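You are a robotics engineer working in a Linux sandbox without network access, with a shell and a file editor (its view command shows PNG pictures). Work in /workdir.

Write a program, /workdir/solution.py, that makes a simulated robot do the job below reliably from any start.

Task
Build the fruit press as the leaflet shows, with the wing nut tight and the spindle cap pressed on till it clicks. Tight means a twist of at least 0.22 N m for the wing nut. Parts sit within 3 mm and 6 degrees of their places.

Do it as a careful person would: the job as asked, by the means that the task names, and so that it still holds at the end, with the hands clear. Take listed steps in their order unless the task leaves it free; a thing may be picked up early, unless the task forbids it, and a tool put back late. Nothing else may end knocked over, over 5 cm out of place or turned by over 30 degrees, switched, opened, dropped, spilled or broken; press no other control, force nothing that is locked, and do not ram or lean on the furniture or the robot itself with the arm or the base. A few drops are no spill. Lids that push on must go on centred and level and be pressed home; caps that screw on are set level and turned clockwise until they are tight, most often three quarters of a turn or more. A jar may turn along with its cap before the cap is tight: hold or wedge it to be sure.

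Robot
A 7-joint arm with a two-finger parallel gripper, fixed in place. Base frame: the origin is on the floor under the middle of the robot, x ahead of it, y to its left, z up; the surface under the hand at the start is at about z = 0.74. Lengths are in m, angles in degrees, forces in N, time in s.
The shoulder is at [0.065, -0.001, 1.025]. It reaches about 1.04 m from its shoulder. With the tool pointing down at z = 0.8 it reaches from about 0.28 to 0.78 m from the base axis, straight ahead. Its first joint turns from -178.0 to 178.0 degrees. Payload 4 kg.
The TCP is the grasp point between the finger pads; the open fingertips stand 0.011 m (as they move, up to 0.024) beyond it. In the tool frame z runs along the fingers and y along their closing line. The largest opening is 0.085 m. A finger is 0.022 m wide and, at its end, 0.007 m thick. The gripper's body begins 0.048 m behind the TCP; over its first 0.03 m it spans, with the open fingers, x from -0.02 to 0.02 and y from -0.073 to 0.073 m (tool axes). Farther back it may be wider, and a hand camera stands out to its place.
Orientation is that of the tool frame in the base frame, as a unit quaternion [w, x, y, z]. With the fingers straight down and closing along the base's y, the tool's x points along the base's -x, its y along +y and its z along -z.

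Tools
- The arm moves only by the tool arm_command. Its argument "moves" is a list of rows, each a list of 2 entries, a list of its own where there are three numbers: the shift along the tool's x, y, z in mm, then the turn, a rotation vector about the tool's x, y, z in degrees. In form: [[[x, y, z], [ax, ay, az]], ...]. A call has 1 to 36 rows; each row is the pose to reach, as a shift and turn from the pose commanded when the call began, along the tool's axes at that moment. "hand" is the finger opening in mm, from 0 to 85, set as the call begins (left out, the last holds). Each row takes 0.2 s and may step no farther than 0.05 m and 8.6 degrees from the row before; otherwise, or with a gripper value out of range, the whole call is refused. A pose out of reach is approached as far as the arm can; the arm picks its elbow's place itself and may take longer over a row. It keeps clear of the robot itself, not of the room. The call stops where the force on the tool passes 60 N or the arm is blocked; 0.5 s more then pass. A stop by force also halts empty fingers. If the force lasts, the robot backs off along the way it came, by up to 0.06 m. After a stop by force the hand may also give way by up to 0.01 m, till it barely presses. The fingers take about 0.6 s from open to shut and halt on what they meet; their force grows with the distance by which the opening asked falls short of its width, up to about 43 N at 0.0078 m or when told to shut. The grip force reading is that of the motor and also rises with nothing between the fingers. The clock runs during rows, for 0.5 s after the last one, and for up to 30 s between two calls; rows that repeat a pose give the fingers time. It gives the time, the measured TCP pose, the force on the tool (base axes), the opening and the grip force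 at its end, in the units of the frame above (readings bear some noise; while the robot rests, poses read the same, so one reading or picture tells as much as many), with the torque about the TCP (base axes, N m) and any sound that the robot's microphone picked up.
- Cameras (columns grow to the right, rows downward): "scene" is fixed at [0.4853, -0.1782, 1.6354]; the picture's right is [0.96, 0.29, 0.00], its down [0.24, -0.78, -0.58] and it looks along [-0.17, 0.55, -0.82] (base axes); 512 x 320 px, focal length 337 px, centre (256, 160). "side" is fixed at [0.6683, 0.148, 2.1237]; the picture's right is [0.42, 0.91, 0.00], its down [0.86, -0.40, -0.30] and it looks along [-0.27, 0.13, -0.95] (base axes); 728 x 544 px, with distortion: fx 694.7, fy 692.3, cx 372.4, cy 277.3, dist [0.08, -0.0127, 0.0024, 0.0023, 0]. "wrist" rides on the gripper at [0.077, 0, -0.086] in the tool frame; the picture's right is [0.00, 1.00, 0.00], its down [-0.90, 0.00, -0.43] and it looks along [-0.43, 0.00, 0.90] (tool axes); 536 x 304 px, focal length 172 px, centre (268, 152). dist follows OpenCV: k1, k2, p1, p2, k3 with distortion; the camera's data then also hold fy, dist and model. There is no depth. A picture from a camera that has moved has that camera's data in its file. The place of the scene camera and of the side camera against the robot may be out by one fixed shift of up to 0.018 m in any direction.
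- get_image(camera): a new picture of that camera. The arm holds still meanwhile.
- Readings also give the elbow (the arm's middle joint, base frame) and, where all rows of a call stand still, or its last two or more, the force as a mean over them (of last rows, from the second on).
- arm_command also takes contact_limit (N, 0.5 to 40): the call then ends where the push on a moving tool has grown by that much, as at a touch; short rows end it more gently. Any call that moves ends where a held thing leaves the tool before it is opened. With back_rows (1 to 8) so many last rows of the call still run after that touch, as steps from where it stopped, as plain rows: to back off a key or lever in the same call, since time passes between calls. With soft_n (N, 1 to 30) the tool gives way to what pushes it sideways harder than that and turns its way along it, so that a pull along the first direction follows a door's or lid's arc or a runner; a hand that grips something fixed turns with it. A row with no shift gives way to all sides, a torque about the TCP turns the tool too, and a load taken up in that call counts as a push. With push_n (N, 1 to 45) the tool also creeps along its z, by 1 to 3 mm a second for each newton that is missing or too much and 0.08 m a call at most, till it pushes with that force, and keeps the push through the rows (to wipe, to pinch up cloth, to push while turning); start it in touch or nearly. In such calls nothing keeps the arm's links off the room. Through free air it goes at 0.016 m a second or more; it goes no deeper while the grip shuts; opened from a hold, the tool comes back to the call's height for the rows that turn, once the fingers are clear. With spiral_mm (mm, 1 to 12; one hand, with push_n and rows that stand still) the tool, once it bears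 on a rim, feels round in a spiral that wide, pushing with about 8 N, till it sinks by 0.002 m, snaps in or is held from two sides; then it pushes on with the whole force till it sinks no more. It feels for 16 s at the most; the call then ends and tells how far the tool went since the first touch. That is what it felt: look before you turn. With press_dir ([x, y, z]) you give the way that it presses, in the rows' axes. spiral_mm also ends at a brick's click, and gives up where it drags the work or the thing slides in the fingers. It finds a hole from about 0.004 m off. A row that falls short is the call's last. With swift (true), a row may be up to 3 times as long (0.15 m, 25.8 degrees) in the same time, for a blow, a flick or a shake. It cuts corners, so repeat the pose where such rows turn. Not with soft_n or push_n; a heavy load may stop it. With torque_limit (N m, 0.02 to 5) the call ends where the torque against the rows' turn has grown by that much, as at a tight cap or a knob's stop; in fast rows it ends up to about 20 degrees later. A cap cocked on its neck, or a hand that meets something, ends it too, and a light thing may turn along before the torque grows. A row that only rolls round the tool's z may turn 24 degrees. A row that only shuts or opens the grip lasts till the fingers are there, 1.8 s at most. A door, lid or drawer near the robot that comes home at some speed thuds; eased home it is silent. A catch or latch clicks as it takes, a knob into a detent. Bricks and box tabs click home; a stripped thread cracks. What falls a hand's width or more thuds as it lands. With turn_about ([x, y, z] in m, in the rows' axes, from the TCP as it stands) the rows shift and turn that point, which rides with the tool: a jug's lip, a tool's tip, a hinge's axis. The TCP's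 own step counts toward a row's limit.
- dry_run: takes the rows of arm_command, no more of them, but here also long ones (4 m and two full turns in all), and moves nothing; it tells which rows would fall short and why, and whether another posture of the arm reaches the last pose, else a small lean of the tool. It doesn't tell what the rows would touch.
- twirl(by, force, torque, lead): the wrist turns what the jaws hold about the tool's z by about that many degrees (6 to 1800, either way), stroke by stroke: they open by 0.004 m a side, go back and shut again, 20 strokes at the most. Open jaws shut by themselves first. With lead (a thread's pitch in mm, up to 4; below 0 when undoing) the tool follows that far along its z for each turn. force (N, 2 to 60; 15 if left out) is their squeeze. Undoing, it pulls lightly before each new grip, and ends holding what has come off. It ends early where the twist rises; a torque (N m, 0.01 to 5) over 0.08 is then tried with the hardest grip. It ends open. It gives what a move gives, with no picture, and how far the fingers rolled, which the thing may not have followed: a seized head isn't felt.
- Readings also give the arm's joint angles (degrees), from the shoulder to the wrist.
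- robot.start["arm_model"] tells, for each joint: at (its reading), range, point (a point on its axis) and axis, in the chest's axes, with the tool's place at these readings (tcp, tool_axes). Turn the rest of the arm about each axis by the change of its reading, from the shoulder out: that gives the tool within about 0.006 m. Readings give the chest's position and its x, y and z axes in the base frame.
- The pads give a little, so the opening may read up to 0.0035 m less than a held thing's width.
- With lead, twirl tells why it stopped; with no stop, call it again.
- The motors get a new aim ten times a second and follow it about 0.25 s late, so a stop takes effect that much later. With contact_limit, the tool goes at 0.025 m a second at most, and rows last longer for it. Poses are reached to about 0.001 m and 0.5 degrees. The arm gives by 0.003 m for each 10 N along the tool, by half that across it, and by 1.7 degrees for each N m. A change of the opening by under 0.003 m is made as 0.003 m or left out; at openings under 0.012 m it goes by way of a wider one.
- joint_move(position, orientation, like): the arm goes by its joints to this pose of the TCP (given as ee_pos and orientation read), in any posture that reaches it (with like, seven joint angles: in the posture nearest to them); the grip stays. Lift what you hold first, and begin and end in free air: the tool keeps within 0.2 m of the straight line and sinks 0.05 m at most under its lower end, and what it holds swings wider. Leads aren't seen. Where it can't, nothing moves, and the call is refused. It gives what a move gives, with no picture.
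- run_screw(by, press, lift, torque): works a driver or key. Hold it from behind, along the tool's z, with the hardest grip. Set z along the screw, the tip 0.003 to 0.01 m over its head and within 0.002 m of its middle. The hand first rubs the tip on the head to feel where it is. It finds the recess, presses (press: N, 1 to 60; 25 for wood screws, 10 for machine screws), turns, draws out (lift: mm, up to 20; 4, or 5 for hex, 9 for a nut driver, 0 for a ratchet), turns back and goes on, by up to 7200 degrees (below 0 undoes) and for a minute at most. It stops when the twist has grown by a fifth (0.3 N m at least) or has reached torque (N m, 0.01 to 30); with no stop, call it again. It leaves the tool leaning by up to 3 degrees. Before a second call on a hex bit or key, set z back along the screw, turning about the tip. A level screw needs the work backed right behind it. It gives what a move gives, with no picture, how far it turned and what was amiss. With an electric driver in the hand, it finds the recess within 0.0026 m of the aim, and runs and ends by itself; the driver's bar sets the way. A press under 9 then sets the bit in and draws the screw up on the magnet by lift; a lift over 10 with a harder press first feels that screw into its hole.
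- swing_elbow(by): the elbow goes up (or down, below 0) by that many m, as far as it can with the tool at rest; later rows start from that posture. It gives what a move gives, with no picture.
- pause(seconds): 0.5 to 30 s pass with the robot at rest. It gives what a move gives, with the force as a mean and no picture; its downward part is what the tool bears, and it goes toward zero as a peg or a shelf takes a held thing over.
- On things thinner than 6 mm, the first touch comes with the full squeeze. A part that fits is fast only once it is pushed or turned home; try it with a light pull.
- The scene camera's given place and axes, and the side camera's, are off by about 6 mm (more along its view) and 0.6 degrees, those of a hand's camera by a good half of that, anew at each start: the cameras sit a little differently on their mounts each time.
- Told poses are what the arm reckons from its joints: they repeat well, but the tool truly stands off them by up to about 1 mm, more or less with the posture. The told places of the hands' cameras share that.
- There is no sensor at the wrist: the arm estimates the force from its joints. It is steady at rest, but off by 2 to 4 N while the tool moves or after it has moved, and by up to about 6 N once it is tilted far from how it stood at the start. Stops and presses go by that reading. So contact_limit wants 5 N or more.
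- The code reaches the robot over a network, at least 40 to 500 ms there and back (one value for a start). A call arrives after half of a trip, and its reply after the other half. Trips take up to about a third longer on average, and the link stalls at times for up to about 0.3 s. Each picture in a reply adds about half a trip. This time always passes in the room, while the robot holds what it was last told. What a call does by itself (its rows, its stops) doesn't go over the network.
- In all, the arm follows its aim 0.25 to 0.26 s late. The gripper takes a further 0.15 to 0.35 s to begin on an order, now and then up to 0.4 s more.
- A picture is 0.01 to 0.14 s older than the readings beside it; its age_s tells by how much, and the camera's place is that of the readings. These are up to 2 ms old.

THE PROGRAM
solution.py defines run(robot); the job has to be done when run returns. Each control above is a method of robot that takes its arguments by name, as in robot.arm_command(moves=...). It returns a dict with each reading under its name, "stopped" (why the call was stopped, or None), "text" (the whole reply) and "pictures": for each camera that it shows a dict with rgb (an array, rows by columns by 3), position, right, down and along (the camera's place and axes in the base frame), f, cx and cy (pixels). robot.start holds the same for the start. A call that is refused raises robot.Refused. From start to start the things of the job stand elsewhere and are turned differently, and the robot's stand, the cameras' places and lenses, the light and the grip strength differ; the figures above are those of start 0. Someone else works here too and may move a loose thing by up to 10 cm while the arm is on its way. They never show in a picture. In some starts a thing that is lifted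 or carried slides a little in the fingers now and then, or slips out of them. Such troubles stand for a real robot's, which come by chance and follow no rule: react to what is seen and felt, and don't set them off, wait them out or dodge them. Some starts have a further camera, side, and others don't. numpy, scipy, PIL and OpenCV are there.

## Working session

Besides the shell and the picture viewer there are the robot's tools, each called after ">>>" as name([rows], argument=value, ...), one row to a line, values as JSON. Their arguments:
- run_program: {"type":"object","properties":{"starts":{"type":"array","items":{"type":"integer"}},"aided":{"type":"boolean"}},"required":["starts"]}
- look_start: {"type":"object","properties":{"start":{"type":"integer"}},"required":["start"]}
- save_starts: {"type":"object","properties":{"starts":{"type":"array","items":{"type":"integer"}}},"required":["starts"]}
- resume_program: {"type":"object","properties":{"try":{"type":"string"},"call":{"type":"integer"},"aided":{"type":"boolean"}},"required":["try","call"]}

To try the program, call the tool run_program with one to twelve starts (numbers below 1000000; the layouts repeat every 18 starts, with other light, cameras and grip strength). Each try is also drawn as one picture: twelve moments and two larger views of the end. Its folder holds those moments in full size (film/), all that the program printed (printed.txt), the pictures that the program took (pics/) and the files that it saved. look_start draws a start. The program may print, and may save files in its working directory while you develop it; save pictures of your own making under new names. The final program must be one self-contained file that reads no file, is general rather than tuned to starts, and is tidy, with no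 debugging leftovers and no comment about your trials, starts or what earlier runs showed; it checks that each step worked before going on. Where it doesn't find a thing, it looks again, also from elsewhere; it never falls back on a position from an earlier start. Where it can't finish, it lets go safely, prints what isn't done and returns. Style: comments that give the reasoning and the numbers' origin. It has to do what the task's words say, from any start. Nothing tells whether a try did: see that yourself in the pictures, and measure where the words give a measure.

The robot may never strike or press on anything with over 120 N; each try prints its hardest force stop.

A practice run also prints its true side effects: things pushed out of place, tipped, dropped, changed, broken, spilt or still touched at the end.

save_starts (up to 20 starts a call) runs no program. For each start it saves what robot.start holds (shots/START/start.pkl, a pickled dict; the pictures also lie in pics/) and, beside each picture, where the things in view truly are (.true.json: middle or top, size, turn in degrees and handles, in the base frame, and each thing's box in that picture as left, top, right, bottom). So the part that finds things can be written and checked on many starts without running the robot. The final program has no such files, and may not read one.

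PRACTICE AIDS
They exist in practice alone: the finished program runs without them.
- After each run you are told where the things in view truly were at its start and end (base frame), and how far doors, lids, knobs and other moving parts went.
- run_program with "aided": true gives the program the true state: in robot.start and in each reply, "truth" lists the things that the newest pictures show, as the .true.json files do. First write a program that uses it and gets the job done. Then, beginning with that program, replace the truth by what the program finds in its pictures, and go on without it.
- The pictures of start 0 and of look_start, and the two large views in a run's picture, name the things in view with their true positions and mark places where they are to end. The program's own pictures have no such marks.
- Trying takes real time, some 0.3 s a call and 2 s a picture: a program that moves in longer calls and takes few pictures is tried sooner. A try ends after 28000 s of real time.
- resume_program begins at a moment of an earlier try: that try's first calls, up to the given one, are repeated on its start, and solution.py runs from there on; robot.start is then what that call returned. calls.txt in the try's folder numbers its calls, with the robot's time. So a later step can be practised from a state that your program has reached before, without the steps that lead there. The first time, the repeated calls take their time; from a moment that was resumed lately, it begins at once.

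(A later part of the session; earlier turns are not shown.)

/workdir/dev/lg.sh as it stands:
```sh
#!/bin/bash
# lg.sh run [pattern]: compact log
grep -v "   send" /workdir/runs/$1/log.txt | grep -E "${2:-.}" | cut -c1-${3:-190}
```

>>> run_program(starts=[100,101,102,103,104,105,106,107,108,109,110,111], aided=true)

```text
start 100: the program ran to its end; ended at 715 s after 358 calls; force stops 0; side effects: none; picture: runs/026_start100/film.png
truly, at the start (base frame, m): press stand middle [0.424, 0.436, 0.847], turned -50.0 degrees; drain disc middle [0.2, 0.372, 0.752], turned -39.0 degrees; pressing plate middle [0.654, 0.054, 0.782], turned -43.0 degrees; basket hoop middle [0.068, 0.655, 0.748], turned -88.0 degrees; pressing block middle [0.731, 0.301, 0.75], turned 9.0 degrees; thrust collar middle [0.374, 0.144, 0.745], turned 33.0 degrees; oak stave middle [0.33, 0.66, 0.793], turned -46.0 degrees; oak stave middle [0.539, 0.318, 0.793], turned -43.0 degrees; oak stave middle [0.235, 0.568, 0.793], turned -46.0 degrees; oak stave middle [0.448, 0.222, 0.793], turned -43.0 degrees; oak stave middle [0.569, 0.35, 0.793], turned -43.0 degrees; oak stave middle [0.267, 0.599, 0.793], turned -46.0 degrees; oak stave middle [0.478, 0.254, 0.793], turned -43.0 degrees; oak stave middle [0.171, 0.507, 0.793], turned -46.0 degrees; oak stave middle [0.298, 0.629, 0.793], turned -46.0 degrees; oak stave middle [0.508, 0.286, 0.793], turned -43.0 degrees
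truly, at the end (base frame, m): press stand middle [0.424, 0.436, 0.847], turned -50.0 degrees; drain disc middle [0.433, 0.445, 0.794], turned -14.0 degrees; pressing plate middle [0.434, 0.444, 0.848], turned 17.0 degrees; basket hoop middle [0.432, 0.446, 0.872], turned -145.0 degrees; pressing block middle [0.435, 0.444, 0.901], turned -61.0 degrees; thrust collar middle [0.434, 0.445, 0.916], turned 35.0 degrees; oak stave middle [0.424, 0.501, 0.829], turned -171.0 degrees; oak stave middle [0.488, 0.424, 0.829], turned -111.0 degrees; oak stave middle [0.397, 0.488, 0.829], turned 41.0 degrees; oak stave middle [0.414, 0.39, 0.829], turned -20.0 degrees; oak stave middle [0.491, 0.454, 0.829], turned -80.0 degrees; oak stave middle [0.479, 0.481, 0.829], turned -51.0 degrees; oak stave middle [0.444, 0.387, 0.829], turned 10.0 degrees; oak stave middle [0.377, 0.434, 0.829], turned -80.0 degrees; oak stave middle [0.454, 0.498, 0.829], turned -19.0 degrees; oak stave middle [0.47, 0.4, 0.829], turned -140.0 degrees
The fruit press is built.
t 714

start 101: the program ran to its end; ended at 687 s after 346 calls; force stops 0; side effects: none; picture: runs/026_start101/film.png
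truly, at the start (base frame, m): press stand middle [0.358, 0.601, 0.847], turned 55.0 degrees; drain disc middle [0.202, 0.447, 0.752], turned -38.0 degrees; pressing plate middle [0.73, 0.249, 0.782], turned -144.0 degrees; basket hoop middle [-0.041, 0.731, 0.748], turned -126.0 degrees; pressing block middle [0.431, 0.367, 0.75], turned -50.0 degrees; thrust collar middle [0.08, 0.477, 0.745], turned -149.0 degrees; oak stave middle [0.257, 0.784, 0.793], turned -38.0 degrees; oak stave middle [0.575, 0.372, 0.793], turned -42.0 degrees; oak stave middle [0.176, 0.68, 0.793], turned -38.0 degrees; oak stave middle [0.486, 0.275, 0.793], turned -42.0 degrees; oak stave middle [0.604, 0.405, 0.793], turned -42.0 degrees; oak stave middle [0.203, 0.715, 0.793], turned -38.0 degrees; oak stave middle [0.516, 0.307, 0.793], turned -42.0 degrees; oak stave middle [0.121, 0.611, 0.793], turned -38.0 degrees; oak stave middle [0.23, 0.749, 0.793], turned -38.0 degrees; oak stave middle [0.545, 0.34, 0.793], turned -42.0 degrees
truly, at the end (base frame, m): press stand middle [0.358, 0.601, 0.847], turned 55.0 degrees; drain disc middle [0.347, 0.609, 0.794], turned -58.0 degrees; pressing plate middle [0.347, 0.608, 0.848], turned -88.0 degrees; basket hoop middle [0.348, 0.608, 0.872], turned -162.0 degrees; pressing block middle [0.347, 0.609, 0.901], turned -124.0 degrees; thrust collar middle [0.348, 0.608, 0.916], turned -168.0 degrees; oak stave middle [0.314, 0.56, 0.829], turned -34.0 degrees; oak stave middle [0.38, 0.656, 0.829], turned -34.0 degrees; oak stave middle [0.322, 0.661, 0.829], turned 26.0 degrees; oak stave middle [0.372, 0.555, 0.829], turned 26.0 degrees; oak stave middle [0.399, 0.633, 0.829], turned -65.0 degrees; oak stave middle [0.351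, 0.666, 0.829], turned -4.0 degrees; oak stave middle [0.395, 0.575, 0.829], turned -124.0 degrees; oak stave middle [0.294, 0.583, 0.829], turned -66.0 degrees; oak stave middle [0.299, 0.641, 0.829], turned -125.0 degrees; oak stave middle [0.405, 0.604, 0.829], turned -95.0 degrees
The fruit press is built.
t 687

start 102: the program ran to its end; ended at 977 s after 378 calls; force stops 0; side effects: none; picture: runs/026_start102/film.png
truly, at the start (base frame, m): press stand middle [0.326, 0.555, 0.847], turned 27.0 degrees; drain disc middle [0.146, 0.433, 0.752], turned -54.0 degrees; pressing plate middle [0.593, 0.205, 0.782], turned 137.0 degrees; basket hoop middle [0.056, 0.746, 0.748], turned -64.0 degrees; pressing block middle [0.58, 0.45, 0.75], turned -6.0 degrees; thrust collar middle [-0.002, 0.48, 0.745], turned -25.0 degrees; oak stave middle [0.201, 0.682, 0.793], turned -45.0 degrees; oak stave middle [0.49, 0.336, 0.793], turned -58.0 degrees; oak stave middle [0.108, 0.589, 0.793], turned -45.0 degrees; oak stave middle [0.378, 0.267, 0.793], turned -58.0 degrees; oak stave middle [0.528, 0.359, 0.793], turned -58.0 degrees; oak stave middle [0.139, 0.62, 0.793], turned -45.0 degrees; oak stave middle [0.415, 0.29, 0.793], turned -58.0 degrees; oak stave middle [0.046, 0.527, 0.793], turned -45.0 degrees; oak stave middle [0.17, 0.651, 0.793], turned -45.0 degrees; oak stave middle [0.453, 0.313, 0.793], turned -58.0 degrees
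truly, at the end (base frame, m): press stand middle [0.326, 0.555, 0.847], turned 27.0 degrees; drain disc middle [0.32, 0.568, 0.794], turned -73.0 degrees; pressing plate middle [0.32, 0.567, 0.848], turned 163.0 degrees; basket hoop middle [0.321, 0.567, 0.872], turned -83.0 degrees; pressing block middle [0.319, 0.567, 0.901], turned 26.0 degrees; thrust collar middle [0.32, 0.567, 0.916], turned -59.0 degrees; oak stave middle [0.352, 0.615, 0.829], turned -34.0 degrees; oak stave middle [0.378, 0.563, 0.829], turned -93.0 degrees; oak stave middle [0.272, 0.599, 0.829], turned -123.0 degrees; oak stave middle [0.317, 0.509, 0.829], turned -3.0 degrees; oak stave middle [0.373, 0.593, 0.829], turned -63.0 degrees; oak stave middle [0.294, 0.619, 0.829], turned 27.0 degrees; oak stave middle [0.347, 0.515, 0.829], turned -154.0 degrees; oak stave middle [0.268, 0.541, 0.829], turned -63.0 degrees; oak stave middle [0.324, 0.625, 0.829], turned -3.0 degrees; oak stave middle [0.369, 0.535, 0.829], turned -123.0 degrees
Stopped, as the hand cannot get at the nut.  Not fitted: nut, cap
t 977

start 103: the program ran to its end; ended at 670 s after 341 calls; force stops 0; side effects: none; picture: runs/026_start103/film.png
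truly, at the start (base frame, m): press stand middle [0.453, 0.459, 0.847], turned -55.0 degrees; drain disc middle [0.261, 0.359, 0.752], turned -42.0 degrees; pressing plate middle [0.711, 0.109, 0.782], turned 129.0 degrees; basket hoop middle [0.13, 0.679, 0.748], turned -62.0 degrees; pressing block middle [0.556, 0.269, 0.75], turned -116.0 degrees; thrust collar middle [0.449, 0.249, 0.745], turned -121.0 degrees; oak stave middle [0.338, 0.584, 0.793], turned -49.0 degrees; oak stave middle [0.706, 0.281, 0.793], turned -43.0 degrees; oak stave middle [0.238, 0.497, 0.793], turned -49.0 degrees; oak stave middle [0.616, 0.184, 0.793], turned -43.0 degrees; oak stave middle [0.735, 0.313, 0.793], turned -43.0 degrees; oak stave middle [0.271, 0.526, 0.793], turned -49.0 degrees; oak stave middle [0.646, 0.216, 0.793], turned -43.0 degrees; oak stave middle [0.172, 0.439, 0.793], turned -49.0 degrees; oak stave middle [0.305, 0.555, 0.793], turned -49.0 degrees; oak stave middle [0.676, 0.249, 0.793], turned -43.0 degrees
truly, at the end (base frame, m): press stand middle [0.452, 0.459, 0.847], turned -55.0 degrees; drain disc middle [0.463, 0.467, 0.794], turned -112.0 degrees; pressing plate middle [0.462, 0.466, 0.848], turned 164.0 degrees; basket hoop middle [0.463, 0.466, 0.872], turned -102.0 degrees; pressing block middle [0.463, 0.467, 0.901], turned -55.0 degrees; thrust collar middle [0.463, 0.467, 0.916], turned -101.0 degrees; oak stave middle [0.487, 0.519, 0.829], turned -24.0 degrees; oak stave middle [0.439, 0.414, 0.829], turned -25.0 degrees; oak stave middle [0.41, 0.491, 0.829], turned -115.0 degrees; oak stave middle [0.497, 0.419, 0.829], turned 35.0 degrees; oak stave middle [0.521, 0.472, 0.829], turned 96.0 degrees; oak stave middle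 [0.429, 0.514, 0.829], turned 35.0 degrees; oak stave middle [0.516, 0.442, 0.829], turned -115.0 degrees; oak stave middle [0.416, 0.433, 0.829], turned -56.0 degrees; oak stave middle [0.458, 0.525, 0.829], turned 5.0 degrees; oak stave middle [0.51, 0.5, 0.829], turned -54.0 degrees
The fruit press is built.
t 670

start 104: the program ran to its end; ended at 702 s after 354 calls; force stops 0; side effects: none; picture: runs/026_start104/film.png
truly, at the start (base frame, m): press stand middle [0.399, 0.458, 0.847], turned -48.0 degrees; drain disc middle [0.223, 0.3, 0.752], turned 20.0 degrees; pressing plate middle [0.714, 0.247, 0.782], turned 172.0 degrees; basket hoop middle [0.051, 0.698, 0.748], turned -40.0 degrees; pressing block middle [0.553, 0.402, 0.75], turned 39.0 degrees; thrust collar middle [0.29, 0.55, 0.745], turned 103.0 degrees; oak stave middle [0.25, 0.619, 0.793], turned -50.0 degrees; oak stave middle [0.533, 0.27, 0.793], turned -48.0 degrees; oak stave middle [0.15, 0.534, 0.793], turned -50.0 degrees; oak stave middle [0.435, 0.181, 0.793], turned -48.0 degrees; oak stave middle [0.565, 0.3, 0.793], turned -48.0 degrees; oak stave middle [0.183, 0.562, 0.793], turned -50.0 degrees; oak stave middle [0.468, 0.211, 0.793], turned -48.0 degrees; oak stave middle [0.083, 0.477, 0.793], turned -50.0 degrees; oak stave middle [0.217, 0.591, 0.793], turned -50.0 degrees; oak stave middle [0.5, 0.24, 0.793], turned -48.0 degrees
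truly, at the end (base frame, m): press stand middle [0.399, 0.459, 0.847], turned -48.0 degrees; drain disc middle [0.409, 0.468, 0.794], turned 17.0 degrees; pressing plate middle [0.409, 0.466, 0.848], turned -124.0 degrees; basket hoop middle [0.409, 0.469, 0.872], turned -97.0 degrees; pressing block middle [0.409, 0.467, 0.901], turned 2.0 degrees; thrust collar middle [0.408, 0.467, 0.916], turned 134.0 degrees; oak stave middle [0.427, 0.522, 0.829], turned -18.0 degrees; oak stave middle [0.452, 0.506, 0.829], turned -49.0 degrees; oak stave middle [0.353, 0.485, 0.829], turned -108.0 degrees; oak stave middle [0.42, 0.411, 0.829], turned 11.0 degrees; oak stave middle [0.465, 0.479, 0.829], turned -77.0 degrees; oak stave middle [0.37, 0.51, 0.829], turned -137.0 degrees; oak stave middle [0.447, 0.424, 0.829], turned -138.0 degrees; oak stave middle [0.365, 0.429, 0.829], turned -48.0 degrees; oak stave middle [0.397, 0.524, 0.829], turned 11.0 degrees; oak stave middle [0.463, 0.449, 0.829], turned -108.0 degrees
The fruit press is built.
t 702

start 105: the program ran to its end; ended at 688 s after 342 calls; force stops 0; side effects: none; picture: runs/026_start105/film.png
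truly, at the start (base frame, m): press stand middle [0.359, 0.451, 0.847], turned -46.0 degrees; drain disc middle [0.182, 0.362, 0.752], turned 55.0 degrees; pressing plate middle [0.761, 0.218, 0.782], turned -67.0 degrees; basket hoop middle [0.029, 0.69, 0.748], turned -60.0 degrees; pressing block middle [0.519, 0.384, 0.75], turned -143.0 degrees; thrust collar middle [0.321, 0.647, 0.745], turned -143.0 degrees; oak stave middle [0.227, 0.666, 0.793], turned -47.0 degrees; oak stave middle [0.518, 0.268, 0.793], turned -45.0 degrees; oak stave middle [0.131, 0.575, 0.793], turned -47.0 degrees; oak stave middle [0.425, 0.174, 0.793], turned -45.0 degrees; oak stave middle [0.549, 0.299, 0.793], turned -45.0 degrees; oak stave middle [0.163, 0.605, 0.793], turned -47.0 degrees; oak stave middle [0.456, 0.205, 0.793], turned -45.0 degrees; oak stave middle [0.066, 0.515, 0.793], turned -47.0 degrees; oak stave middle [0.195, 0.635, 0.793], turned -47.0 degrees; oak stave middle [0.487, 0.236, 0.793], turned -45.0 degrees
truly, at the end (base frame, m): press stand middle [0.359, 0.451, 0.847], turned -46.0 degrees; drain disc middle [0.368, 0.461, 0.794], turned -6.0 degrees; pressing plate middle [0.369, 0.461, 0.848], turned -68.0 degrees; basket hoop middle [0.369, 0.46, 0.872], turned -92.0 degrees; pressing block middle [0.368, 0.461, 0.901], turned -46.0 degrees; thrust collar middle [0.368, 0.461, 0.916], turned -145.0 degrees; oak stave middle [0.411, 0.501, 0.829], turned -46.0 degrees; oak stave middle [0.425, 0.444, 0.829], turned -106.0 degrees; oak stave middle [0.328, 0.502, 0.829], turned -137.0 degrees; oak stave middle [0.353, 0.404, 0.829], turned -16.0 degrees; oak stave middle [0.425, 0.474, 0.829], turned -76.0 degrees; oak stave middle [0.354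, 0.517, 0.829], turned 14.0 degrees; oak stave middle [0.382, 0.404, 0.829], turned 14.0 degrees; oak stave middle [0.312, 0.446, 0.829], turned -76.0 degrees; oak stave middle [0.385, 0.516, 0.829], turned -16.0 degrees; oak stave middle [0.409, 0.418, 0.829], turned -137.0 degrees
The fruit press is built.
t 688

start 106: the program ran to its end; ended at 915 s after 377 calls; force stops 0; side effects: none; picture: runs/026_start106/film.png
truly, at the start (base frame, m): press stand middle [0.522, 0.436, 0.847], turned -135.0 degrees; drain disc middle [0.323, 0.487, 0.752], turned -35.0 degrees; pressing plate middle [0.669, 0.11, 0.782], turned 164.0 degrees; basket hoop middle [0.143, 0.723, 0.748], turned 32.0 degrees; pressing block middle [0.755, 0.306, 0.75], turned 168.0 degrees; thrust collar middle [0.425, 0.346, 0.745], turned -63.0 degrees; oak stave middle [0.319, 0.659, 0.793], turned -41.0 degrees; oak stave middle [0.623, 0.308, 0.793], turned -44.0 degrees; oak stave middle [0.233, 0.559, 0.793], turned -41.0 degrees; oak stave middle [0.532, 0.213, 0.793], turned -44.0 degrees; oak stave middle [0.653, 0.34, 0.793], turned -44.0 degrees; oak stave middle [0.262, 0.592, 0.793], turned -41.0 degrees; oak stave middle [0.562, 0.244, 0.793], turned -44.0 degrees; oak stave middle [0.175, 0.492, 0.793], turned -41.0 degrees; oak stave middle [0.29, 0.625, 0.793], turned -41.0 degrees; oak stave middle [0.592, 0.276, 0.793], turned -44.0 degrees
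truly, at the end (base frame, m): press stand middle [0.522, 0.436, 0.847], turned -135.0 degrees; drain disc middle [0.531, 0.428, 0.794], turned -82.0 degrees; pressing plate middle [0.531, 0.428, 0.848], turned 175.0 degrees; basket hoop middle [0.532, 0.427, 0.872], turned -12.0 degrees; pressing block middle [0.532, 0.428, 0.901], turned -136.0 degrees; thrust collar middle [0.531, 0.428, 0.916], turned -67.0 degrees; oak stave middle [0.516, 0.483, 0.829], turned -165.0 degrees; oak stave middle [0.587, 0.412, 0.829], turned -104.0 degrees; oak stave middle [0.49, 0.468, 0.829], turned 45.0 degrees; oak stave middle [0.516, 0.371, 0.829], turned -15.0 degrees; oak stave middle [0.587, 0.442, 0.829], turned -76.0 degrees; oak stave middle [0.572, 0.468, 0.829], turned -46.0 degrees; oak stave middle [0.546, 0.371, 0.829], turned 15.0 degrees; oak stave middle [0.475, 0.412, 0.829], turned -75.0 degrees; oak stave middle [0.547, 0.483, 0.829], turned -15.0 degrees; oak stave middle [0.572, 0.386, 0.829], turned -135.0 degrees
The fruit press is built.
t 915

start 107: the program ran to its end; ended at 741 s after 358 calls; force stops 0; side effects: none; picture: runs/026_start107/film.png
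truly, at the start (base frame, m): press stand middle [0.375, 0.585, 0.847], turned -135.0 degrees; drain disc middle [0.258, 0.453, 0.752], turned -52.0 degrees; pressing plate middle [0.552, 0.153, 0.782], turned 63.0 degrees; basket hoop middle [0.06, 0.75, 0.748], turned 73.0 degrees; pressing block middle [0.56, 0.493, 0.75], turned 169.0 degrees; thrust collar middle [0.363, 0.392, 0.745], turned 173.0 degrees; oak stave middle [0.328, 0.769, 0.793], turned -42.0 degrees; oak stave middle [0.504, 0.377, 0.793], turned -35.0 degrees; oak stave middle [0.24, 0.671, 0.793], turned -42.0 degrees; oak stave middle [0.428, 0.269, 0.793], turned -35.0 degrees; oak stave middle [0.529, 0.413, 0.793], turned -35.0 degrees; oak stave middle [0.269, 0.704, 0.793], turned -42.0 degrees; oak stave middle [0.453, 0.305, 0.793], turned -35.0 degrees; oak stave middle [0.18, 0.606, 0.793], turned -42.0 degrees; oak stave middle [0.299, 0.736, 0.793], turned -42.0 degrees; oak stave middle [0.479, 0.341, 0.793], turned -35.0 degrees
truly, at the end (base frame, m): press stand middle [0.375, 0.585, 0.847], turned -135.0 degrees; drain disc middle [0.385, 0.576, 0.794], turned -48.0 degrees; pressing plate middle [0.384, 0.576, 0.848], turned 96.0 degrees; basket hoop middle [0.384, 0.574, 0.872], turned 39.0 degrees; pressing block middle [0.385, 0.575, 0.901], turned -135.0 degrees; thrust collar middle [0.385, 0.576, 0.916], turned -169.0 degrees; oak stave middle [0.344, 0.535, 0.829], turned -46.0 degrees; oak stave middle [0.426, 0.617, 0.829], turned -46.0 degrees; oak stave middle [0.399, 0.631, 0.83], turned -16.0 degrees; oak stave middle [0.399, 0.52, 0.829], turned 15.0 degrees; oak stave middle [0.44, 0.59, 0.829], turned -75.0 degrees; oak stave middle [0.344, 0.618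, 0.829], turned -136.0 degrees; oak stave middle [0.425, 0.534, 0.829], turned -135.0 degrees; oak stave middle [0.329, 0.562, 0.829], turned -75.0 degrees; oak stave middle [0.328, 0.592, 0.829], turned -105.0 degrees; oak stave middle [0.441, 0.561, 0.829], turned -105.0 degrees
The fruit press is built.
t 741

start 108: the program ran to its end; ended at 669 s after 321 calls; force stops 0; side effects: none; picture: runs/026_start108/film.png
truly, at the start (base frame, m): press stand middle [0.337, 0.479, 0.847], turned -45.0 degrees; drain disc middle [0.146, 0.418, 0.752], turned -35.0 degrees; pressing plate middle [0.551, 0.105, 0.782], turned -156.0 degrees; basket hoop middle [0.061, 0.736, 0.748], turned -133.0 degrees; pressing block middle [0.426, 0.34, 0.75], turned -136.0 degrees; thrust collar middle [0.205, 0.57, 0.745], turned -10.0 degrees; oak stave middle [0.22, 0.682, 0.793], turned -53.0 degrees; oak stave middle [0.491, 0.283, 0.793], turned -45.0 degrees; oak stave middle [0.115, 0.602, 0.793], turned -53.0 degrees; oak stave middle [0.397, 0.19, 0.793], turned -45.0 degrees; oak stave middle [0.522, 0.314, 0.793], turned -45.0 degrees; oak stave middle [0.15, 0.629, 0.793], turned -53.0 degrees; oak stave middle [0.428, 0.221, 0.793], turned -45.0 degrees; oak stave middle [0.045, 0.549, 0.793], turned -53.0 degrees; oak stave middle [0.185, 0.656, 0.793], turned -53.0 degrees; oak stave middle [0.459, 0.252, 0.793], turned -45.0 degrees
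truly, at the end (base frame, m): press stand middle [0.337, 0.479, 0.847], turned -45.0 degrees; drain disc middle [0.346, 0.489, 0.794], turned -80.0 degrees; pressing plate middle [0.347, 0.488, 0.848], turned -81.0 degrees; basket hoop middle [0.346, 0.489, 0.872], turned -163.0 degrees; pressing block middle [0.346, 0.489, 0.901], turned -44.0 degrees; thrust collar middle [0.345, 0.488, 0.916], turned -21.0 degrees; oak stave middle [0.387, 0.529, 0.829], turned -45.0 degrees; oak stave middle [0.402, 0.473, 0.829], turned -103.0 degrees; oak stave middle [0.305, 0.529, 0.829], turned -135.0 degrees; oak stave middle [0.332, 0.432, 0.829], turned -15.0 degrees; oak stave middle [0.402, 0.503, 0.829], turned -75.0 degrees; oak stave middle [0.331, 0.544, 0.829], turned 15.0 degrees; oak stave middle [0.362, 0.432, 0.829], turned 15.0 degrees; oak stave middle [0.29, 0.473, 0.829], turned -74.0 degrees; oak stave middle [0.361, 0.544, 0.829], turned -16.0 degrees; oak stave middle [0.387, 0.447, 0.829], turned -136.0 degrees
The fruit press is built.
t 669

start 109: the program ran to its end; ended at 777 s after 331 calls; force stops 0; side effects: none; picture: runs/026_start109/film.png
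truly, at the start (base frame, m): press stand middle [0.37, 0.515, 0.847], turned -147.0 degrees; drain disc middle [0.387, 0.211, 0.752], turned 68.0 degrees; pressing plate middle [0.64, 0.152, 0.782], turned -100.0 degrees; basket hoop middle [0.051, 0.776, 0.748], turned 52.0 degrees; pressing block middle [0.562, 0.46, 0.75], turned 67.0 degrees; thrust collar middle [0.014, 0.631, 0.745], turned 130.0 degrees; oak stave middle [0.238, 0.71, 0.793], turned -44.0 degrees; oak stave middle [0.617, 0.389, 0.793], turned -45.0 degrees; oak stave middle [0.146, 0.615, 0.793], turned -44.0 degrees; oak stave middle [0.524, 0.296, 0.793], turned -45.0 degrees; oak stave middle [0.648, 0.421, 0.793], turned -45.0 degrees; oak stave middle [0.177, 0.647, 0.793], turned -44.0 degrees; oak stave middle [0.555, 0.327, 0.793], turned -45.0 degrees; oak stave middle [0.085, 0.552, 0.793], turned -44.0 degrees; oak stave middle [0.207, 0.678, 0.793], turned -44.0 degrees; oak stave middle [0.586, 0.358, 0.793], turned -45.0 degrees
truly, at the end (base frame, m): press stand middle [0.37, 0.515, 0.847], turned -147.0 degrees; drain disc middle [0.377, 0.504, 0.794], turned 101.0 degrees; pressing plate middle [0.378, 0.504, 0.848], turned 8.0 degrees; basket hoop middle [0.377, 0.505, 0.872], turned 41.0 degrees; pressing block middle [0.378, 0.504, 0.901], turned 33.0 degrees; thrust collar middle [0.378, 0.504, 0.916], turned 89.0 degrees; oak stave middle [0.403, 0.556, 0.829], turned 155.0 degrees; oak stave middle [0.426, 0.536, 0.829], turned -56.0 degrees; oak stave middle [0.325, 0.53, 0.829], turned -117.0 degrees; oak stave middle [0.409, 0.456, 0.829], turned 33.0 degrees; oak stave middle [0.351, 0.452, 0.829], turned -27.0 degrees; oak stave middle [0.345, 0.553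, 0.829], turned 34.0 degrees; oak stave middle [0.429, 0.478, 0.829], turned -117.0 degrees; oak stave middle [0.329, 0.472, 0.829], turned -57.0 degrees; oak stave middle [0.373, 0.562, 0.829], turned 4.0 degrees; oak stave middle [0.435, 0.508, 0.829], turned -86.0 degrees
The fruit press is built.
t 777

start 110: the program ran to its end; ended at 666 s after 314 calls; force stops 0; side effects: none; picture: runs/026_start110/film.png
truly, at the start (base frame, m): press stand middle [0.435, 0.518, 0.847], turned -46.0 degrees; drain disc middle [0.259, 0.429, 0.752], turned 148.0 degrees; pressing plate middle [0.67, 0.153, 0.782], turned -28.0 degrees; basket hoop middle [0.08, 0.732, 0.748], turned 110.0 degrees; pressing block middle [0.598, 0.456, 0.75], turned -15.0 degrees; thrust collar middle [0.339, 0.637, 0.745], turned 16.0 degrees; oak stave middle [0.308, 0.718, 0.793], turned -45.0 degrees; oak stave middle [0.687, 0.357, 0.793], turned -46.0 degrees; oak stave middle [0.214, 0.624, 0.793], turned -45.0 degrees; oak stave middle [0.592, 0.266, 0.793], turned -46.0 degrees; oak stave middle [0.719, 0.388, 0.793], turned -46.0 degrees; oak stave middle [0.245, 0.655, 0.793], turned -45.0 degrees; oak stave middle [0.624, 0.296, 0.793], turned -46.0 degrees; oak stave middle [0.152, 0.562, 0.793], turned -45.0 degrees; oak stave middle [0.276, 0.687, 0.793], turned -45.0 degrees; oak stave middle [0.656, 0.327, 0.793], turned -46.0 degrees
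truly, at the end (base frame, m): press stand middle [0.435, 0.518, 0.847], turned -46.0 degrees; drain disc middle [0.444, 0.528, 0.794], turned 131.0 degrees; pressing plate middle [0.445, 0.527, 0.848], turned 46.0 degrees; basket hoop middle [0.446, 0.528, 0.872], turned 79.0 degrees; pressing block middle [0.445, 0.527, 0.901], turned -46.0 degrees; thrust collar middle [0.445, 0.528, 0.916], turned 1.0 degrees; oak stave middle [0.403, 0.487, 0.829], turned -46.0 degrees; oak stave middle [0.487, 0.567, 0.829], turned -46.0 degrees; oak stave middle [0.404, 0.569, 0.829], turned -135.0 degrees; oak stave middle [0.485, 0.485, 0.829], turned -136.0 degrees; oak stave middle [0.429, 0.471, 0.829], turned -16.0 degrees; oak stave middle [0.431, 0.583, 0.829], turned 15.0 degrees; oak stave middle [0.501, 0.511, 0.829], turned -106.0 degrees; oak stave middle [0.388, 0.513, 0.829], turned -76.0 degrees; oak stave middle [0.461, 0.583, 0.829], turned -16.0 degrees; oak stave middle [0.501, 0.541, 0.829], turned -76.0 degrees
The fruit press is built.
t 666

start 111: the program ran to its end; ended at 840 s after 353 calls; force stops 0; side effects: none; picture: runs/026_start111/film.png
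truly, at the start (base frame, m): press stand middle [0.423, 0.511, 0.847], turned 21.0 degrees; drain disc middle [0.225, 0.388, 0.752], turned -50.0 degrees; pressing plate middle [0.731, 0.106, 0.782], turned 146.0 degrees; basket hoop middle [0.076, 0.741, 0.748], turned 87.0 degrees; pressing block middle [0.508, 0.357, 0.75], turned 43.0 degrees; thrust collar middle [0.382, 0.254, 0.745], turned -76.0 degrees; oak stave middle [0.256, 0.629, 0.793], turned -42.0 degrees; oak stave middle [0.617, 0.247, 0.793], turned -45.0 degrees; oak stave middle [0.168, 0.531, 0.793], turned -42.0 degrees; oak stave middle [0.524, 0.153, 0.793], turned -45.0 degrees; oak stave middle [0.648, 0.278, 0.793], turned -45.0 degrees; oak stave middle [0.197, 0.564, 0.793], turned -42.0 degrees; oak stave middle [0.555, 0.184, 0.793], turned -45.0 degrees; oak stave middle [0.108, 0.466, 0.793], turned -42.0 degrees; oak stave middle [0.227, 0.596, 0.793], turned -42.0 degrees; oak stave middle [0.586, 0.215, 0.793], turned -45.0 degrees
truly, at the end (base frame, m): press stand middle [0.423, 0.511, 0.847], turned 21.0 degrees; drain disc middle [0.419, 0.524, 0.794], turned -75.0 degrees; pressing plate middle [0.419, 0.523, 0.848], turned -164.0 degrees; basket hoop middle [0.42, 0.524, 0.872], turned 48.0 degrees; pressing block middle [0.42, 0.524, 0.901], turned 20.0 degrees; thrust collar middle [0.419, 0.524, 0.916], turned -46.0 degrees; oak stave middle [0.428, 0.581, 0.829], turned -9.0 degrees; oak stave middle [0.456, 0.568, 0.829], turned -39.0 degrees; oak stave middle [0.362, 0.533, 0.829], turned -100.0 degrees; oak stave middle [0.44, 0.469, 0.829], turned 19.0 degrees; oak stave middle [0.473, 0.544, 0.829], turned -69.0 degrees; oak stave middle [0.374, 0.56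, 0.829], turned 52.0 degrees; oak stave middle [0.464, 0.486, 0.829], turned -129.0 degrees; oak stave middle [0.382, 0.479, 0.829], turned -39.0 degrees; oak stave middle [0.398, 0.578, 0.829], turned 21.0 degrees; oak stave middle [0.476, 0.514, 0.829], turned -99.0 degrees
The fruit press is built.
t 840
```

```bash
cd /workdir/dev; for s in 100 104; do echo == $s; ./lg.sh 026_start$s "block|collar|nut|cap|TROUBLE" 200 | tail -22; done; echo == 102; ./lg.sh 026_start102 "nut|TROUBLE" 200 | tail -40; grep -c TROUBLE ../runs/026*/log.txt
```

```text
== 100
237 484.6 PLAN collar cost 2.0 pitch -10 w 32 slant 10 [0.373 0.144 0.745] -> stand [0.434 0.444 0.911] tilt 0 0.7s
239 490.3  follow collar True share (0.62, 0.72) ([1.2, 0.2, 0.0], [0.0, 0.0, 0.0]) [0.3746 0.1439 0.745 ] ([0.374, 0.144, 0.745], 33.0, 0, [0.74, 0.75])
244 499.3  held collar 0.54 ([0.2, 0.3, -0.0], [-0.0, -0.3, 0.0]) [0.4324 0.4447 0.9705] 0.6 ([0.433, 0.445, 0.971], 64.0, 0, [0.965, 0.976])
245 502.8  lowered collar short 0.4
249 507.7  follow collar True share 0.72 ([0.4, 0.3, -0.7], [-0.1, 0.0, -0.0]) [0.4329 0.4441 0.915 ] ([0.433, 0.444, 0.916], 64.0, 0, [0.911, 0.921])
249 507.7 SEATED collar ([-0.4, -0.3, -0.7], [-0.0, -0.1, 180.0])
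249 507.7 PLAN nut cost 2.0 pitch 20 w 7 slant 20 [0.323 0.326 0.753] -> bench [0.58  0.155 0.74 ] tilt 0 6.8s
251 518.2  follow nut True share (0.6, 0.71) ([-0.6, 0.1, 0.0], [0.0, 0.0, 0.6]) [0.3232 0.3252 0.7534] 
256 526.8  held nut 0.55 ([-0.0, 0.2, 0.2], [0.0, 0.2, -0.1]) [0.5792 0.1552 0.7639] 0.3 
257 528.2  lowered nut short 0.5
259 530.8 PLAN nut cost 1.1 pitch 0 w 24 slant 0 [0.58  0.155 0.753] -> stand [0.433 0.444 0.931] tilt 0 0.1s
262 533.7  follow nut True share (0.42, 0.61) ([0.3, -0.1, 0.0], [0.0, 0.0, -0.7]) [0.5794 0.1556 0.7534] 
267 543.6  held nut 0.53 ([0.2, 0.1, 0.5], [0.0, -1.3, -0.1]) [0.4323 0.4439 0.9771] 1.5 
268 546.3  lowered nut short 1.0
339 685.6  follow nut True share 0.5 ([-0.0, -0.2, 0.2], [0.1, 0.1, 152.2]) [0.4333 0.4447 0.9344] 
339 685.6 SEATED nut ([-0.1, 0.1, 0.2], [0.1, -0.0, 17.2])
339 685.6 PLAN cap cost 1.1 pitch 0 w 21 slant 0 [0.612 0.296 0.75 ] -> stand [0.433 0.445 0.946] tilt 0 1.0s
341 690.8  follow cap True share (0.84, 0.88) ([0.4, 0.2, 0.0], [0.0, 0.0, 0.0]) [0.6123 0.296  0.75  ] 
346 700.1  held cap 0.7 ([-0.0, -0.1, -0.2], [-0.0, 0.4, 0.0]) [0.4337 0.4436 0.9753] 0.7 
347 702.4  lowered cap short -0.6
356 711.2  follow cap True share 0.84 ([0.3, -0.1, 0.5], [0.1, -0.0, -0.0]) [0.4334 0.4442 0.9552] 
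356 711.2 SEATED cap ([0.3, -0.1, 0.5], [0.1, -0.0, -0.0])
== 104
239 484.0  held block 0.87 ([0.0, 0.2, -0.1], [-0.0, -0.9, 0.2]) [0.4082 0.4675 0.9755] 1.0 ([0.409, 0.468, 0.977], 12.0, 0, [0.966, 0.987])
240 488.2  lowered block short -1.2
244 493.3  follow block True share 0.51 ([0.1, -0.1, -0.6], [-0.0, 0.0, -0.2]) [0.4086 0.4674 0.9004] ([0.409, 0.468, 0.901], 12.0, 0, [0.891, 0.911])
244 493.3 SEATED block ([-0.1, 0.1, -0.6], [-0.1, -0.0, 179.8])
244 493.3 PLAN collar cost 1.7 pitch 0 w 32 slant 0 [0.29  0.55  0.745] -> stand [0.409 0.467 0.911] tilt 0 1.5s
246 501.4  follow collar True share (0.63, 0.6) ([0.7, 0.1, 0.0], [0.0, 0.0, 0.0]) [0.2905 0.5499 0.745 ] ([0.29, 0.55, 0.745], 103.0, 0, [0.74, 0.75])
251 509.9  held collar 0.53 ([0.2, -0.2, -1.1], [0.0, 0.3, 0.0]) [0.4084 0.4675 0.969 ] 0.2 ([0.408, 0.468, 0.97], 145.0, 0, [0.965, 0.975])
252 513.4  lowered collar short -1.2
256 518.2  follow collar True share 0.8 ([0.0, 0.4, -0.5], [0.0, -0.0, 0.0]) [0.4083 0.4676 0.9156] ([0.408, 0.468, 0.916], 146.0, 0, [0.911, 0.921])
256 518.2 SEATED collar ([0.0, 0.4, -0.5], [0.0, -0.0, 0.0])
256 518.2 PLAN nut cost 2.5 pitch 0 w 24 slant 0 [0.315 0.237 0.753] -> stand [0.408 0.467 0.931] tilt 0 0.1s
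258 523.2  follow nut True share (0.59, 0.46) ([0.1, 0.4, 0.0], [0.0, 0.0, -0.6]) [0.3143 0.2367 0.7534] 
263 532.6  held nut 0.67 ([0.1, 0.2, 0.7], [-0.1, -0.3, 0.1]) [0.4089 0.4675 0.9794] 0.1 
264 535.3  lowered nut short 1.1
335 671.8  follow nut True share 0.69 ([0.3, 0.3, 0.4], [0.0, -0.0, 148.4]) [0.409  0.4672 0.9349] 
335 671.8 SEATED nut ([0.4, -0.2, 0.4], [-0.0, -0.0, 73.4])
335 671.8 PLAN cap cost 1.1 pitch 0 w 21 slant 0 [0.459 0.094 0.75 ] -> stand [0.409 0.467 0.947] tilt 0 0.8s
337 677.4  follow cap True share (0.84, 0.82) ([-0.0, -0.0, 0.0], [0.0, 0.0, 0.0]) [0.4594 0.0938 0.75  ] 
342 687.4  held cap 0.82 ([0.1, 0.2, 0.2], [-0.1, -0.1, 0.0]) [0.4089 0.4678 0.9748] 0.1 
343 689.5  lowered cap short -0.4
352 698.4  follow cap True share 0.93 ([0.3, -0.1, 0.4], [0.0, 0.0, -0.0]) [0.4086 0.4666 0.9554] 
352 698.4 SEATED cap ([-0.2, -0.2, 0.4], [0.1, 0.0, -120.0])
== 102
 18  33.1 SURVEY [ 1.6   1.34 -5.75  0.49 -0.03  0.21] [('stand', [0.321, 0.566]), ('leaflet', [0.499, 0.738]), ('hoop', [0.057, 0.745]), ('rack', [0.124, 0.604]), ('rack', [0.435, 0.301]), ('disc', [
230 524.8 PLAN nut cost 1.1 pitch 0 w 24 slant 0 [0.267 0.381 0.753] -> stand [0.321 0.566 0.931] tilt 0 0.1s
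232 529.5  follow nut True share (0.58, 0.71) ([0.8, -0.3, 0.0], [0.0, 0.0, -0.2]) [0.2661 0.3821 0.7534] 
236 539.1 TROUBLE Slipped a part has slipped
237 540.6 FIND nut ... [0.2745 0.4804 0.9242] 0 
253 584.0 FIND nut FOUND [0.2644 0.4739 0.7523] 88 (None, None)
253 584.0 TROUBLE Missed the hand cannot get at the nut
254 594.2 FIND nut ... [0.2644 0.4739 0.7523] 88 
270 637.7 FIND nut FOUND [0.2643 0.4741 0.7523] 87 (None, None)
270 637.7 TROUBLE Missed the hand cannot get at the nut
271 647.9 FIND nut ... [0.2643 0.4741 0.7523] 87 
295 715.0 FIND nut FOUND [0.2646 0.474  0.7566] 90 (None, None)
295 715.0 PLAN nut cost 20.0 pitch 120 w 58 slant 30 [0.265 0.474 0.757] -> bench [0.159 0.453 0.752] tilt 90 1.2s
298 737.6  follow nut True share (0.43, 0.57) ([-0.8, -0.1, -4.3], [-1.2, 10.6, -0.1]) [0.2599 0.4725 0.7566] 
302 747.3 TROUBLE Missed the nut could not be gripped
303 748.8 FIND nut ... [0.2599 0.4725 0.7566] 90 
319 792.7 FIND nut FOUND [0.2637 0.4884 0.752 ] 90 (None, None)
319 792.7 PLAN nut cost 26.5 pitch 110 w 58 slant 20 [0.264 0.488 0.752] -> bench [0.159 0.453 0.752] tilt 90 1.0s
321 805.3  follow nut True share (0.41, 0.48) ([-3.2, 0.0, 0.9], [0.0, 13.6, 0.0]) [0.2641 0.4888 0.752 ] 
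324 810.5 TROUBLE Missed the nut could not be gripped
325 811.8 FIND nut ... [0.2641 0.4888 0.752 ] 90 
341 856.1 FIND nut FOUND [0.2633 0.489  0.752 ] 90 (None, None)
341 856.1 TROUBLE Missed the hand cannot get at the nut
342 867.0 FIND nut ... [0.2633 0.489  0.752 ] 90 
358 910.1 FIND nut FOUND [0.2668 0.4869 0.752 ] 90 (None, None)
358 910.1 TROUBLE Missed the hand cannot get at the nut
359 920.6 FIND nut ... [0.2668 0.4869 0.752 ] 90 
375 962.7 FIND nut FOUND [0.2605 0.4921 0.7531] 90 (None, None)
375 962.7 TROUBLE Missed the hand cannot get at the nut
376 973.8 TROUBLE Stuck the hand cannot get at the nut
../runs/026_start100/log.txt:1
../runs/026_start101/log.txt:1
../runs/026_start102/log.txt:9
../runs/026_start103/log.txt:0
../runs/026_start104/log.txt:1
../runs/026_start105/log.txt:0
../runs/026_start106/log.txt:2
../runs/026_start107/log.txt:1
../runs/026_start108/log.txt:0
../runs/026_start109/log.txt:0
../runs/026_start110/log.txt:0
../runs/026_start111/log.txt:1
```

```bash
cd /workdir/dev; for s in 100 104; do echo == $s; ./lg.sh 026_start$s "SURVEY|TROUBLE|FIND|follow block|SEATED block" 300; done; for s in 100 101 103 104 105 106 107 108 109 110 111; do echo -n "$s: "; grep -E "follow (block|collar) True" ../runs/026_start$s/log.txt | grep -E "0\.9[01][0-9]*\]" | sed -E 's/.*\(\[[0-9., ]+\], (-?[0-9.]+),.*/\1/' | tr '\n' ' '; echo; done;  awk '$1>=325 && $1<=339' ../runs/026_start100/log.txt | cut -c1-210
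```

```text
== 100
 18  28.4 SURVEY [ 0.04 -1.86  3.09  0.32  0.24  0.01] [('stand', [0.433, 0.444]), ('leaflet', [0.63, 0.594]), ('hoop', [0.067, 0.654]), ('rack', [0.493, 0.27]), ('rack', [0.25, 0.583]), ('disc', [0.199, 0.372]), ('plate', [0.653, 0.054]), ('block', [0.73, 0.301]), ('nut', [0.323, 0.326]), ('cap', [
181 353.1 TROUBLE Missed the hoop is not where it should be
182 354.5 FIND hoop ... [0.0668 0.6541 0.7482] 0 
198 391.2 FIND hoop FOUND [0.0235 0.6007 0.7482] 0 (None, ([0.024, 0.601, 0.748], -91.0, 0, [0.74, 0.757]))
227 465.5  follow block True share (0.78, 0.7) ([1.0, -0.0, 0.0], [0.0, 0.0, 0.0]) [0.7307 0.3008 0.75  ] ([0.731, 0.301, 0.75], 9.0, 0, [0.74, 0.76])
237 484.6  follow block True share 0.36 ([-0.5, -0.1, -0.5], [-0.1, 0.0, -0.4]) [0.4339 0.4438 0.9002] ([0.435, 0.444, 0.901], -50.0, 0, [0.891, 0.911])
237 484.6 SEATED block ([0.5, 0.1, -0.5], [-0.0, -0.1, 179.6])
== 104
 18  27.5 SURVEY [-3.14  2.68  4.61  0.24 -0.06 -0.05] [('stand', [0.409, 0.467]), ('leaflet', [0.535, 0.642]), ('hoop', [0.05, 0.698]), ('rack', [0.166, 0.547]), ('rack', [0.484, 0.225]), ('disc', [0.223, 0.299]), ('plate', [0.715, 0.246]), ('block', [0.553, 0.402]), ('nut', [0.315, 0.237]), ('cap'
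190 360.3 TROUBLE Missed the hoop is not where it should be
191 361.7 FIND hoop ... [0.0501 0.6978 0.7482] 0 
207 401.9 FIND hoop FOUND [0.0212 0.7827 0.7482] 0 (None, ([0.022, 0.783, 0.748], -41.0, 0, [0.74, 0.757]))
234 475.1  follow block True share (0.87, 0.55) ([-0.6, -0.3, 0.0], [0.0, 0.0, -0.0]) [0.5528 0.4016 0.75  ] ([0.553, 0.402, 0.75], 39.0, 0, [0.74, 0.76])
244 493.3  follow block True share 0.51 ([0.1, -0.1, -0.6], [-0.0, 0.0, -0.2]) [0.4086 0.4674 0.9004] ([0.409, 0.468, 0.901], 12.0, 0, [0.891, 0.911])
244 493.3 SEATED block ([-0.1, 0.1, -0.6], [-0.1, -0.0, 179.8])
100: -50.0 64.0 
101: -124.0 -168.0 
103: -54.0 -101.0 
104: 12.0 146.0 
105: -46.0 -145.0 
106: -135.0 -67.0 
107: -135.0 -169.0 
108: -44.0 -21.0 
109: 33.0 89.0 
110: -46.0 1.0 
111: 20.0 -46.0 
325 660.0    send 1 0.07  [0.4333, 0.444, 0.9451] err [-0.1, -0.2, 0.6] 0.5 F [-0.3, 1.4, -1.7] Tz 0.19 gap 0.0701 d0.623 j6 74/82 j7 -57/-33 j3 54 
326 662.9    send 8 None  [0.434, 0.444, 0.9451] err [0.6, -0.2, 0.6] 0.2 F [0.1, 0.8, -0.5] Tz 0.13 gap 0.0701 d0.623 j6 74/90 j7 123/92 j3 -72 
327 663.7    send 1 None  [0.4324, 0.4444, 0.9447] err [-1.0, 0.2, -0.4] 0.5 F [0.2, 2.9, 0.6] Tz 0.17 gap 0.0701 d0.623 j6 74/90 j7 122/91 j3 -71 
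328 665.3    send 1 0  [0.4324, 0.4443, 0.9452] err [-1.0, 0.1, 0.1] 0.5 F [0.6, 2.6, 1.4] Tz 0.19 gap 0.0259 d0.623 j6 74/90 j7 122/91 j3 -71 
329 671.2    send 23 None {'torque_limit': 0.3} [0.4347, 0.4441, 0.9449] err [1.3, -0.1, 0.7] 0.4 F [3.2, 4.4, -1.7] Tz 0.17 gap 0.0259 d0.624 j6 74/77 j7 -58/-74 j3 -36 
330 672.6    send 1 0.07  [0.4325, 0.4446, 0.9439] err [-0.9, 0.4, -0.3] 0.3 F [0.0, 1.3, -0.7] Tz -0.03 gap 0.0696 d0.624 j6 74/78 j7 -58/-74 j3 -36 
331 676.1    send 8 None  [0.4325, 0.4442, 0.9434] err [-0.9, -0.0, -0.8] 0.3 F [-0.8, 1.7, -1.8] Tz 0.08 gap 0.0696 d0.624 j6 74/90 j7 122/91 j3 -72 
332 676.9    send 1 None  [0.4334, 0.4444, 0.9441] err [0.0, 0.2, 0.2] 0.3 F [-0.5, 2.4, -0.7] Tz 0.05 gap 0.0696 d0.624 j6 74/90 j7 122/91 j3 -72 
333 678.5    send 1 0  [0.4339, 0.4442, 0.9448] err [0.5, -0.0, 0.9] 0.4 F [-1.4, 2.7, 1.2] Tz 0.22 gap 0.0259 d0.626 j6 75/90 j7 122/91 j3 -72 
334 680.5    send 23 None {'torque_limit': 0.3} [0.4336, 0.4446, 0.9448] err [0.2, 0.4, 1.8] 133.8 F [-0.6, 2.9, 0.8] Tz 0.05 gap 0.024 d0.624 j6 74/86 j7 76/48 j3 -65 ['stopped in row 8: the torque grew by the
335 681.6    send 3 None  [0.4336, 0.4445, 0.9448] err [0.0, -0.1, 0.0] 1.3 F [-0.7, 2.1, -1.1] Tz 0.79 gap 0.024 d0.624 j6 74/86 j7 74/45 j3 -64 
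336 682.8    send 1 0.036000000000000004  [0.4337, 0.4445, 0.9448] err [0.1, -0.1, 0.0] 0.5 F [-1.0, 2.2, -1.1] Tz 0.32 gap 0.0365 d0.624 j6 74/86 j7 73/44 j3 -64 
337 684.2    send 4 None  [0.4334, 0.4449, 0.9887] err [-0.2, 0.3, -0.1] 0.7 F [-0.8, 0.5, -1.2] Tz 0.08 gap 0.0365 d0.642 j6 81/91 j7 73/47 j3 -64 
338 685.6    send 4 0.085  [0.4334, 0.4445, 0.9963] err [-0.3, 0.0, 0.6] 0.5 F [-0.6, 2.0, -2.5] Tz 0.03 gap 0.0852 d0.645 j6 82/93 j7 73/48 j3 -65 
339 685.6  follow stand True share 0.54 ([-0.3, -0.2, -0.0], [0.0, 0.0, -0.5]) [0.4332 0.4445 0.8472] ([0.424, 0.436, 0.847], -50.0, 0, [0.74, 0.955])
339 685.6  follow nut True share 0.5 ([-0.0, -0.2, 0.2], [0.1, 0.1, 152.2]) [0.4333 0.4447 0.9344] 
339 685.6 SEATED nut ([-0.1, 0.1, 0.2], [0.1, -0.0, 17.2])
339 685.6 PLAN cap cost 1.1 pitch 0 w 21 slant 0 [0.612 0.296 0.75 ] -> stand [0.433 0.445 0.946] tilt 0 1.0s
```

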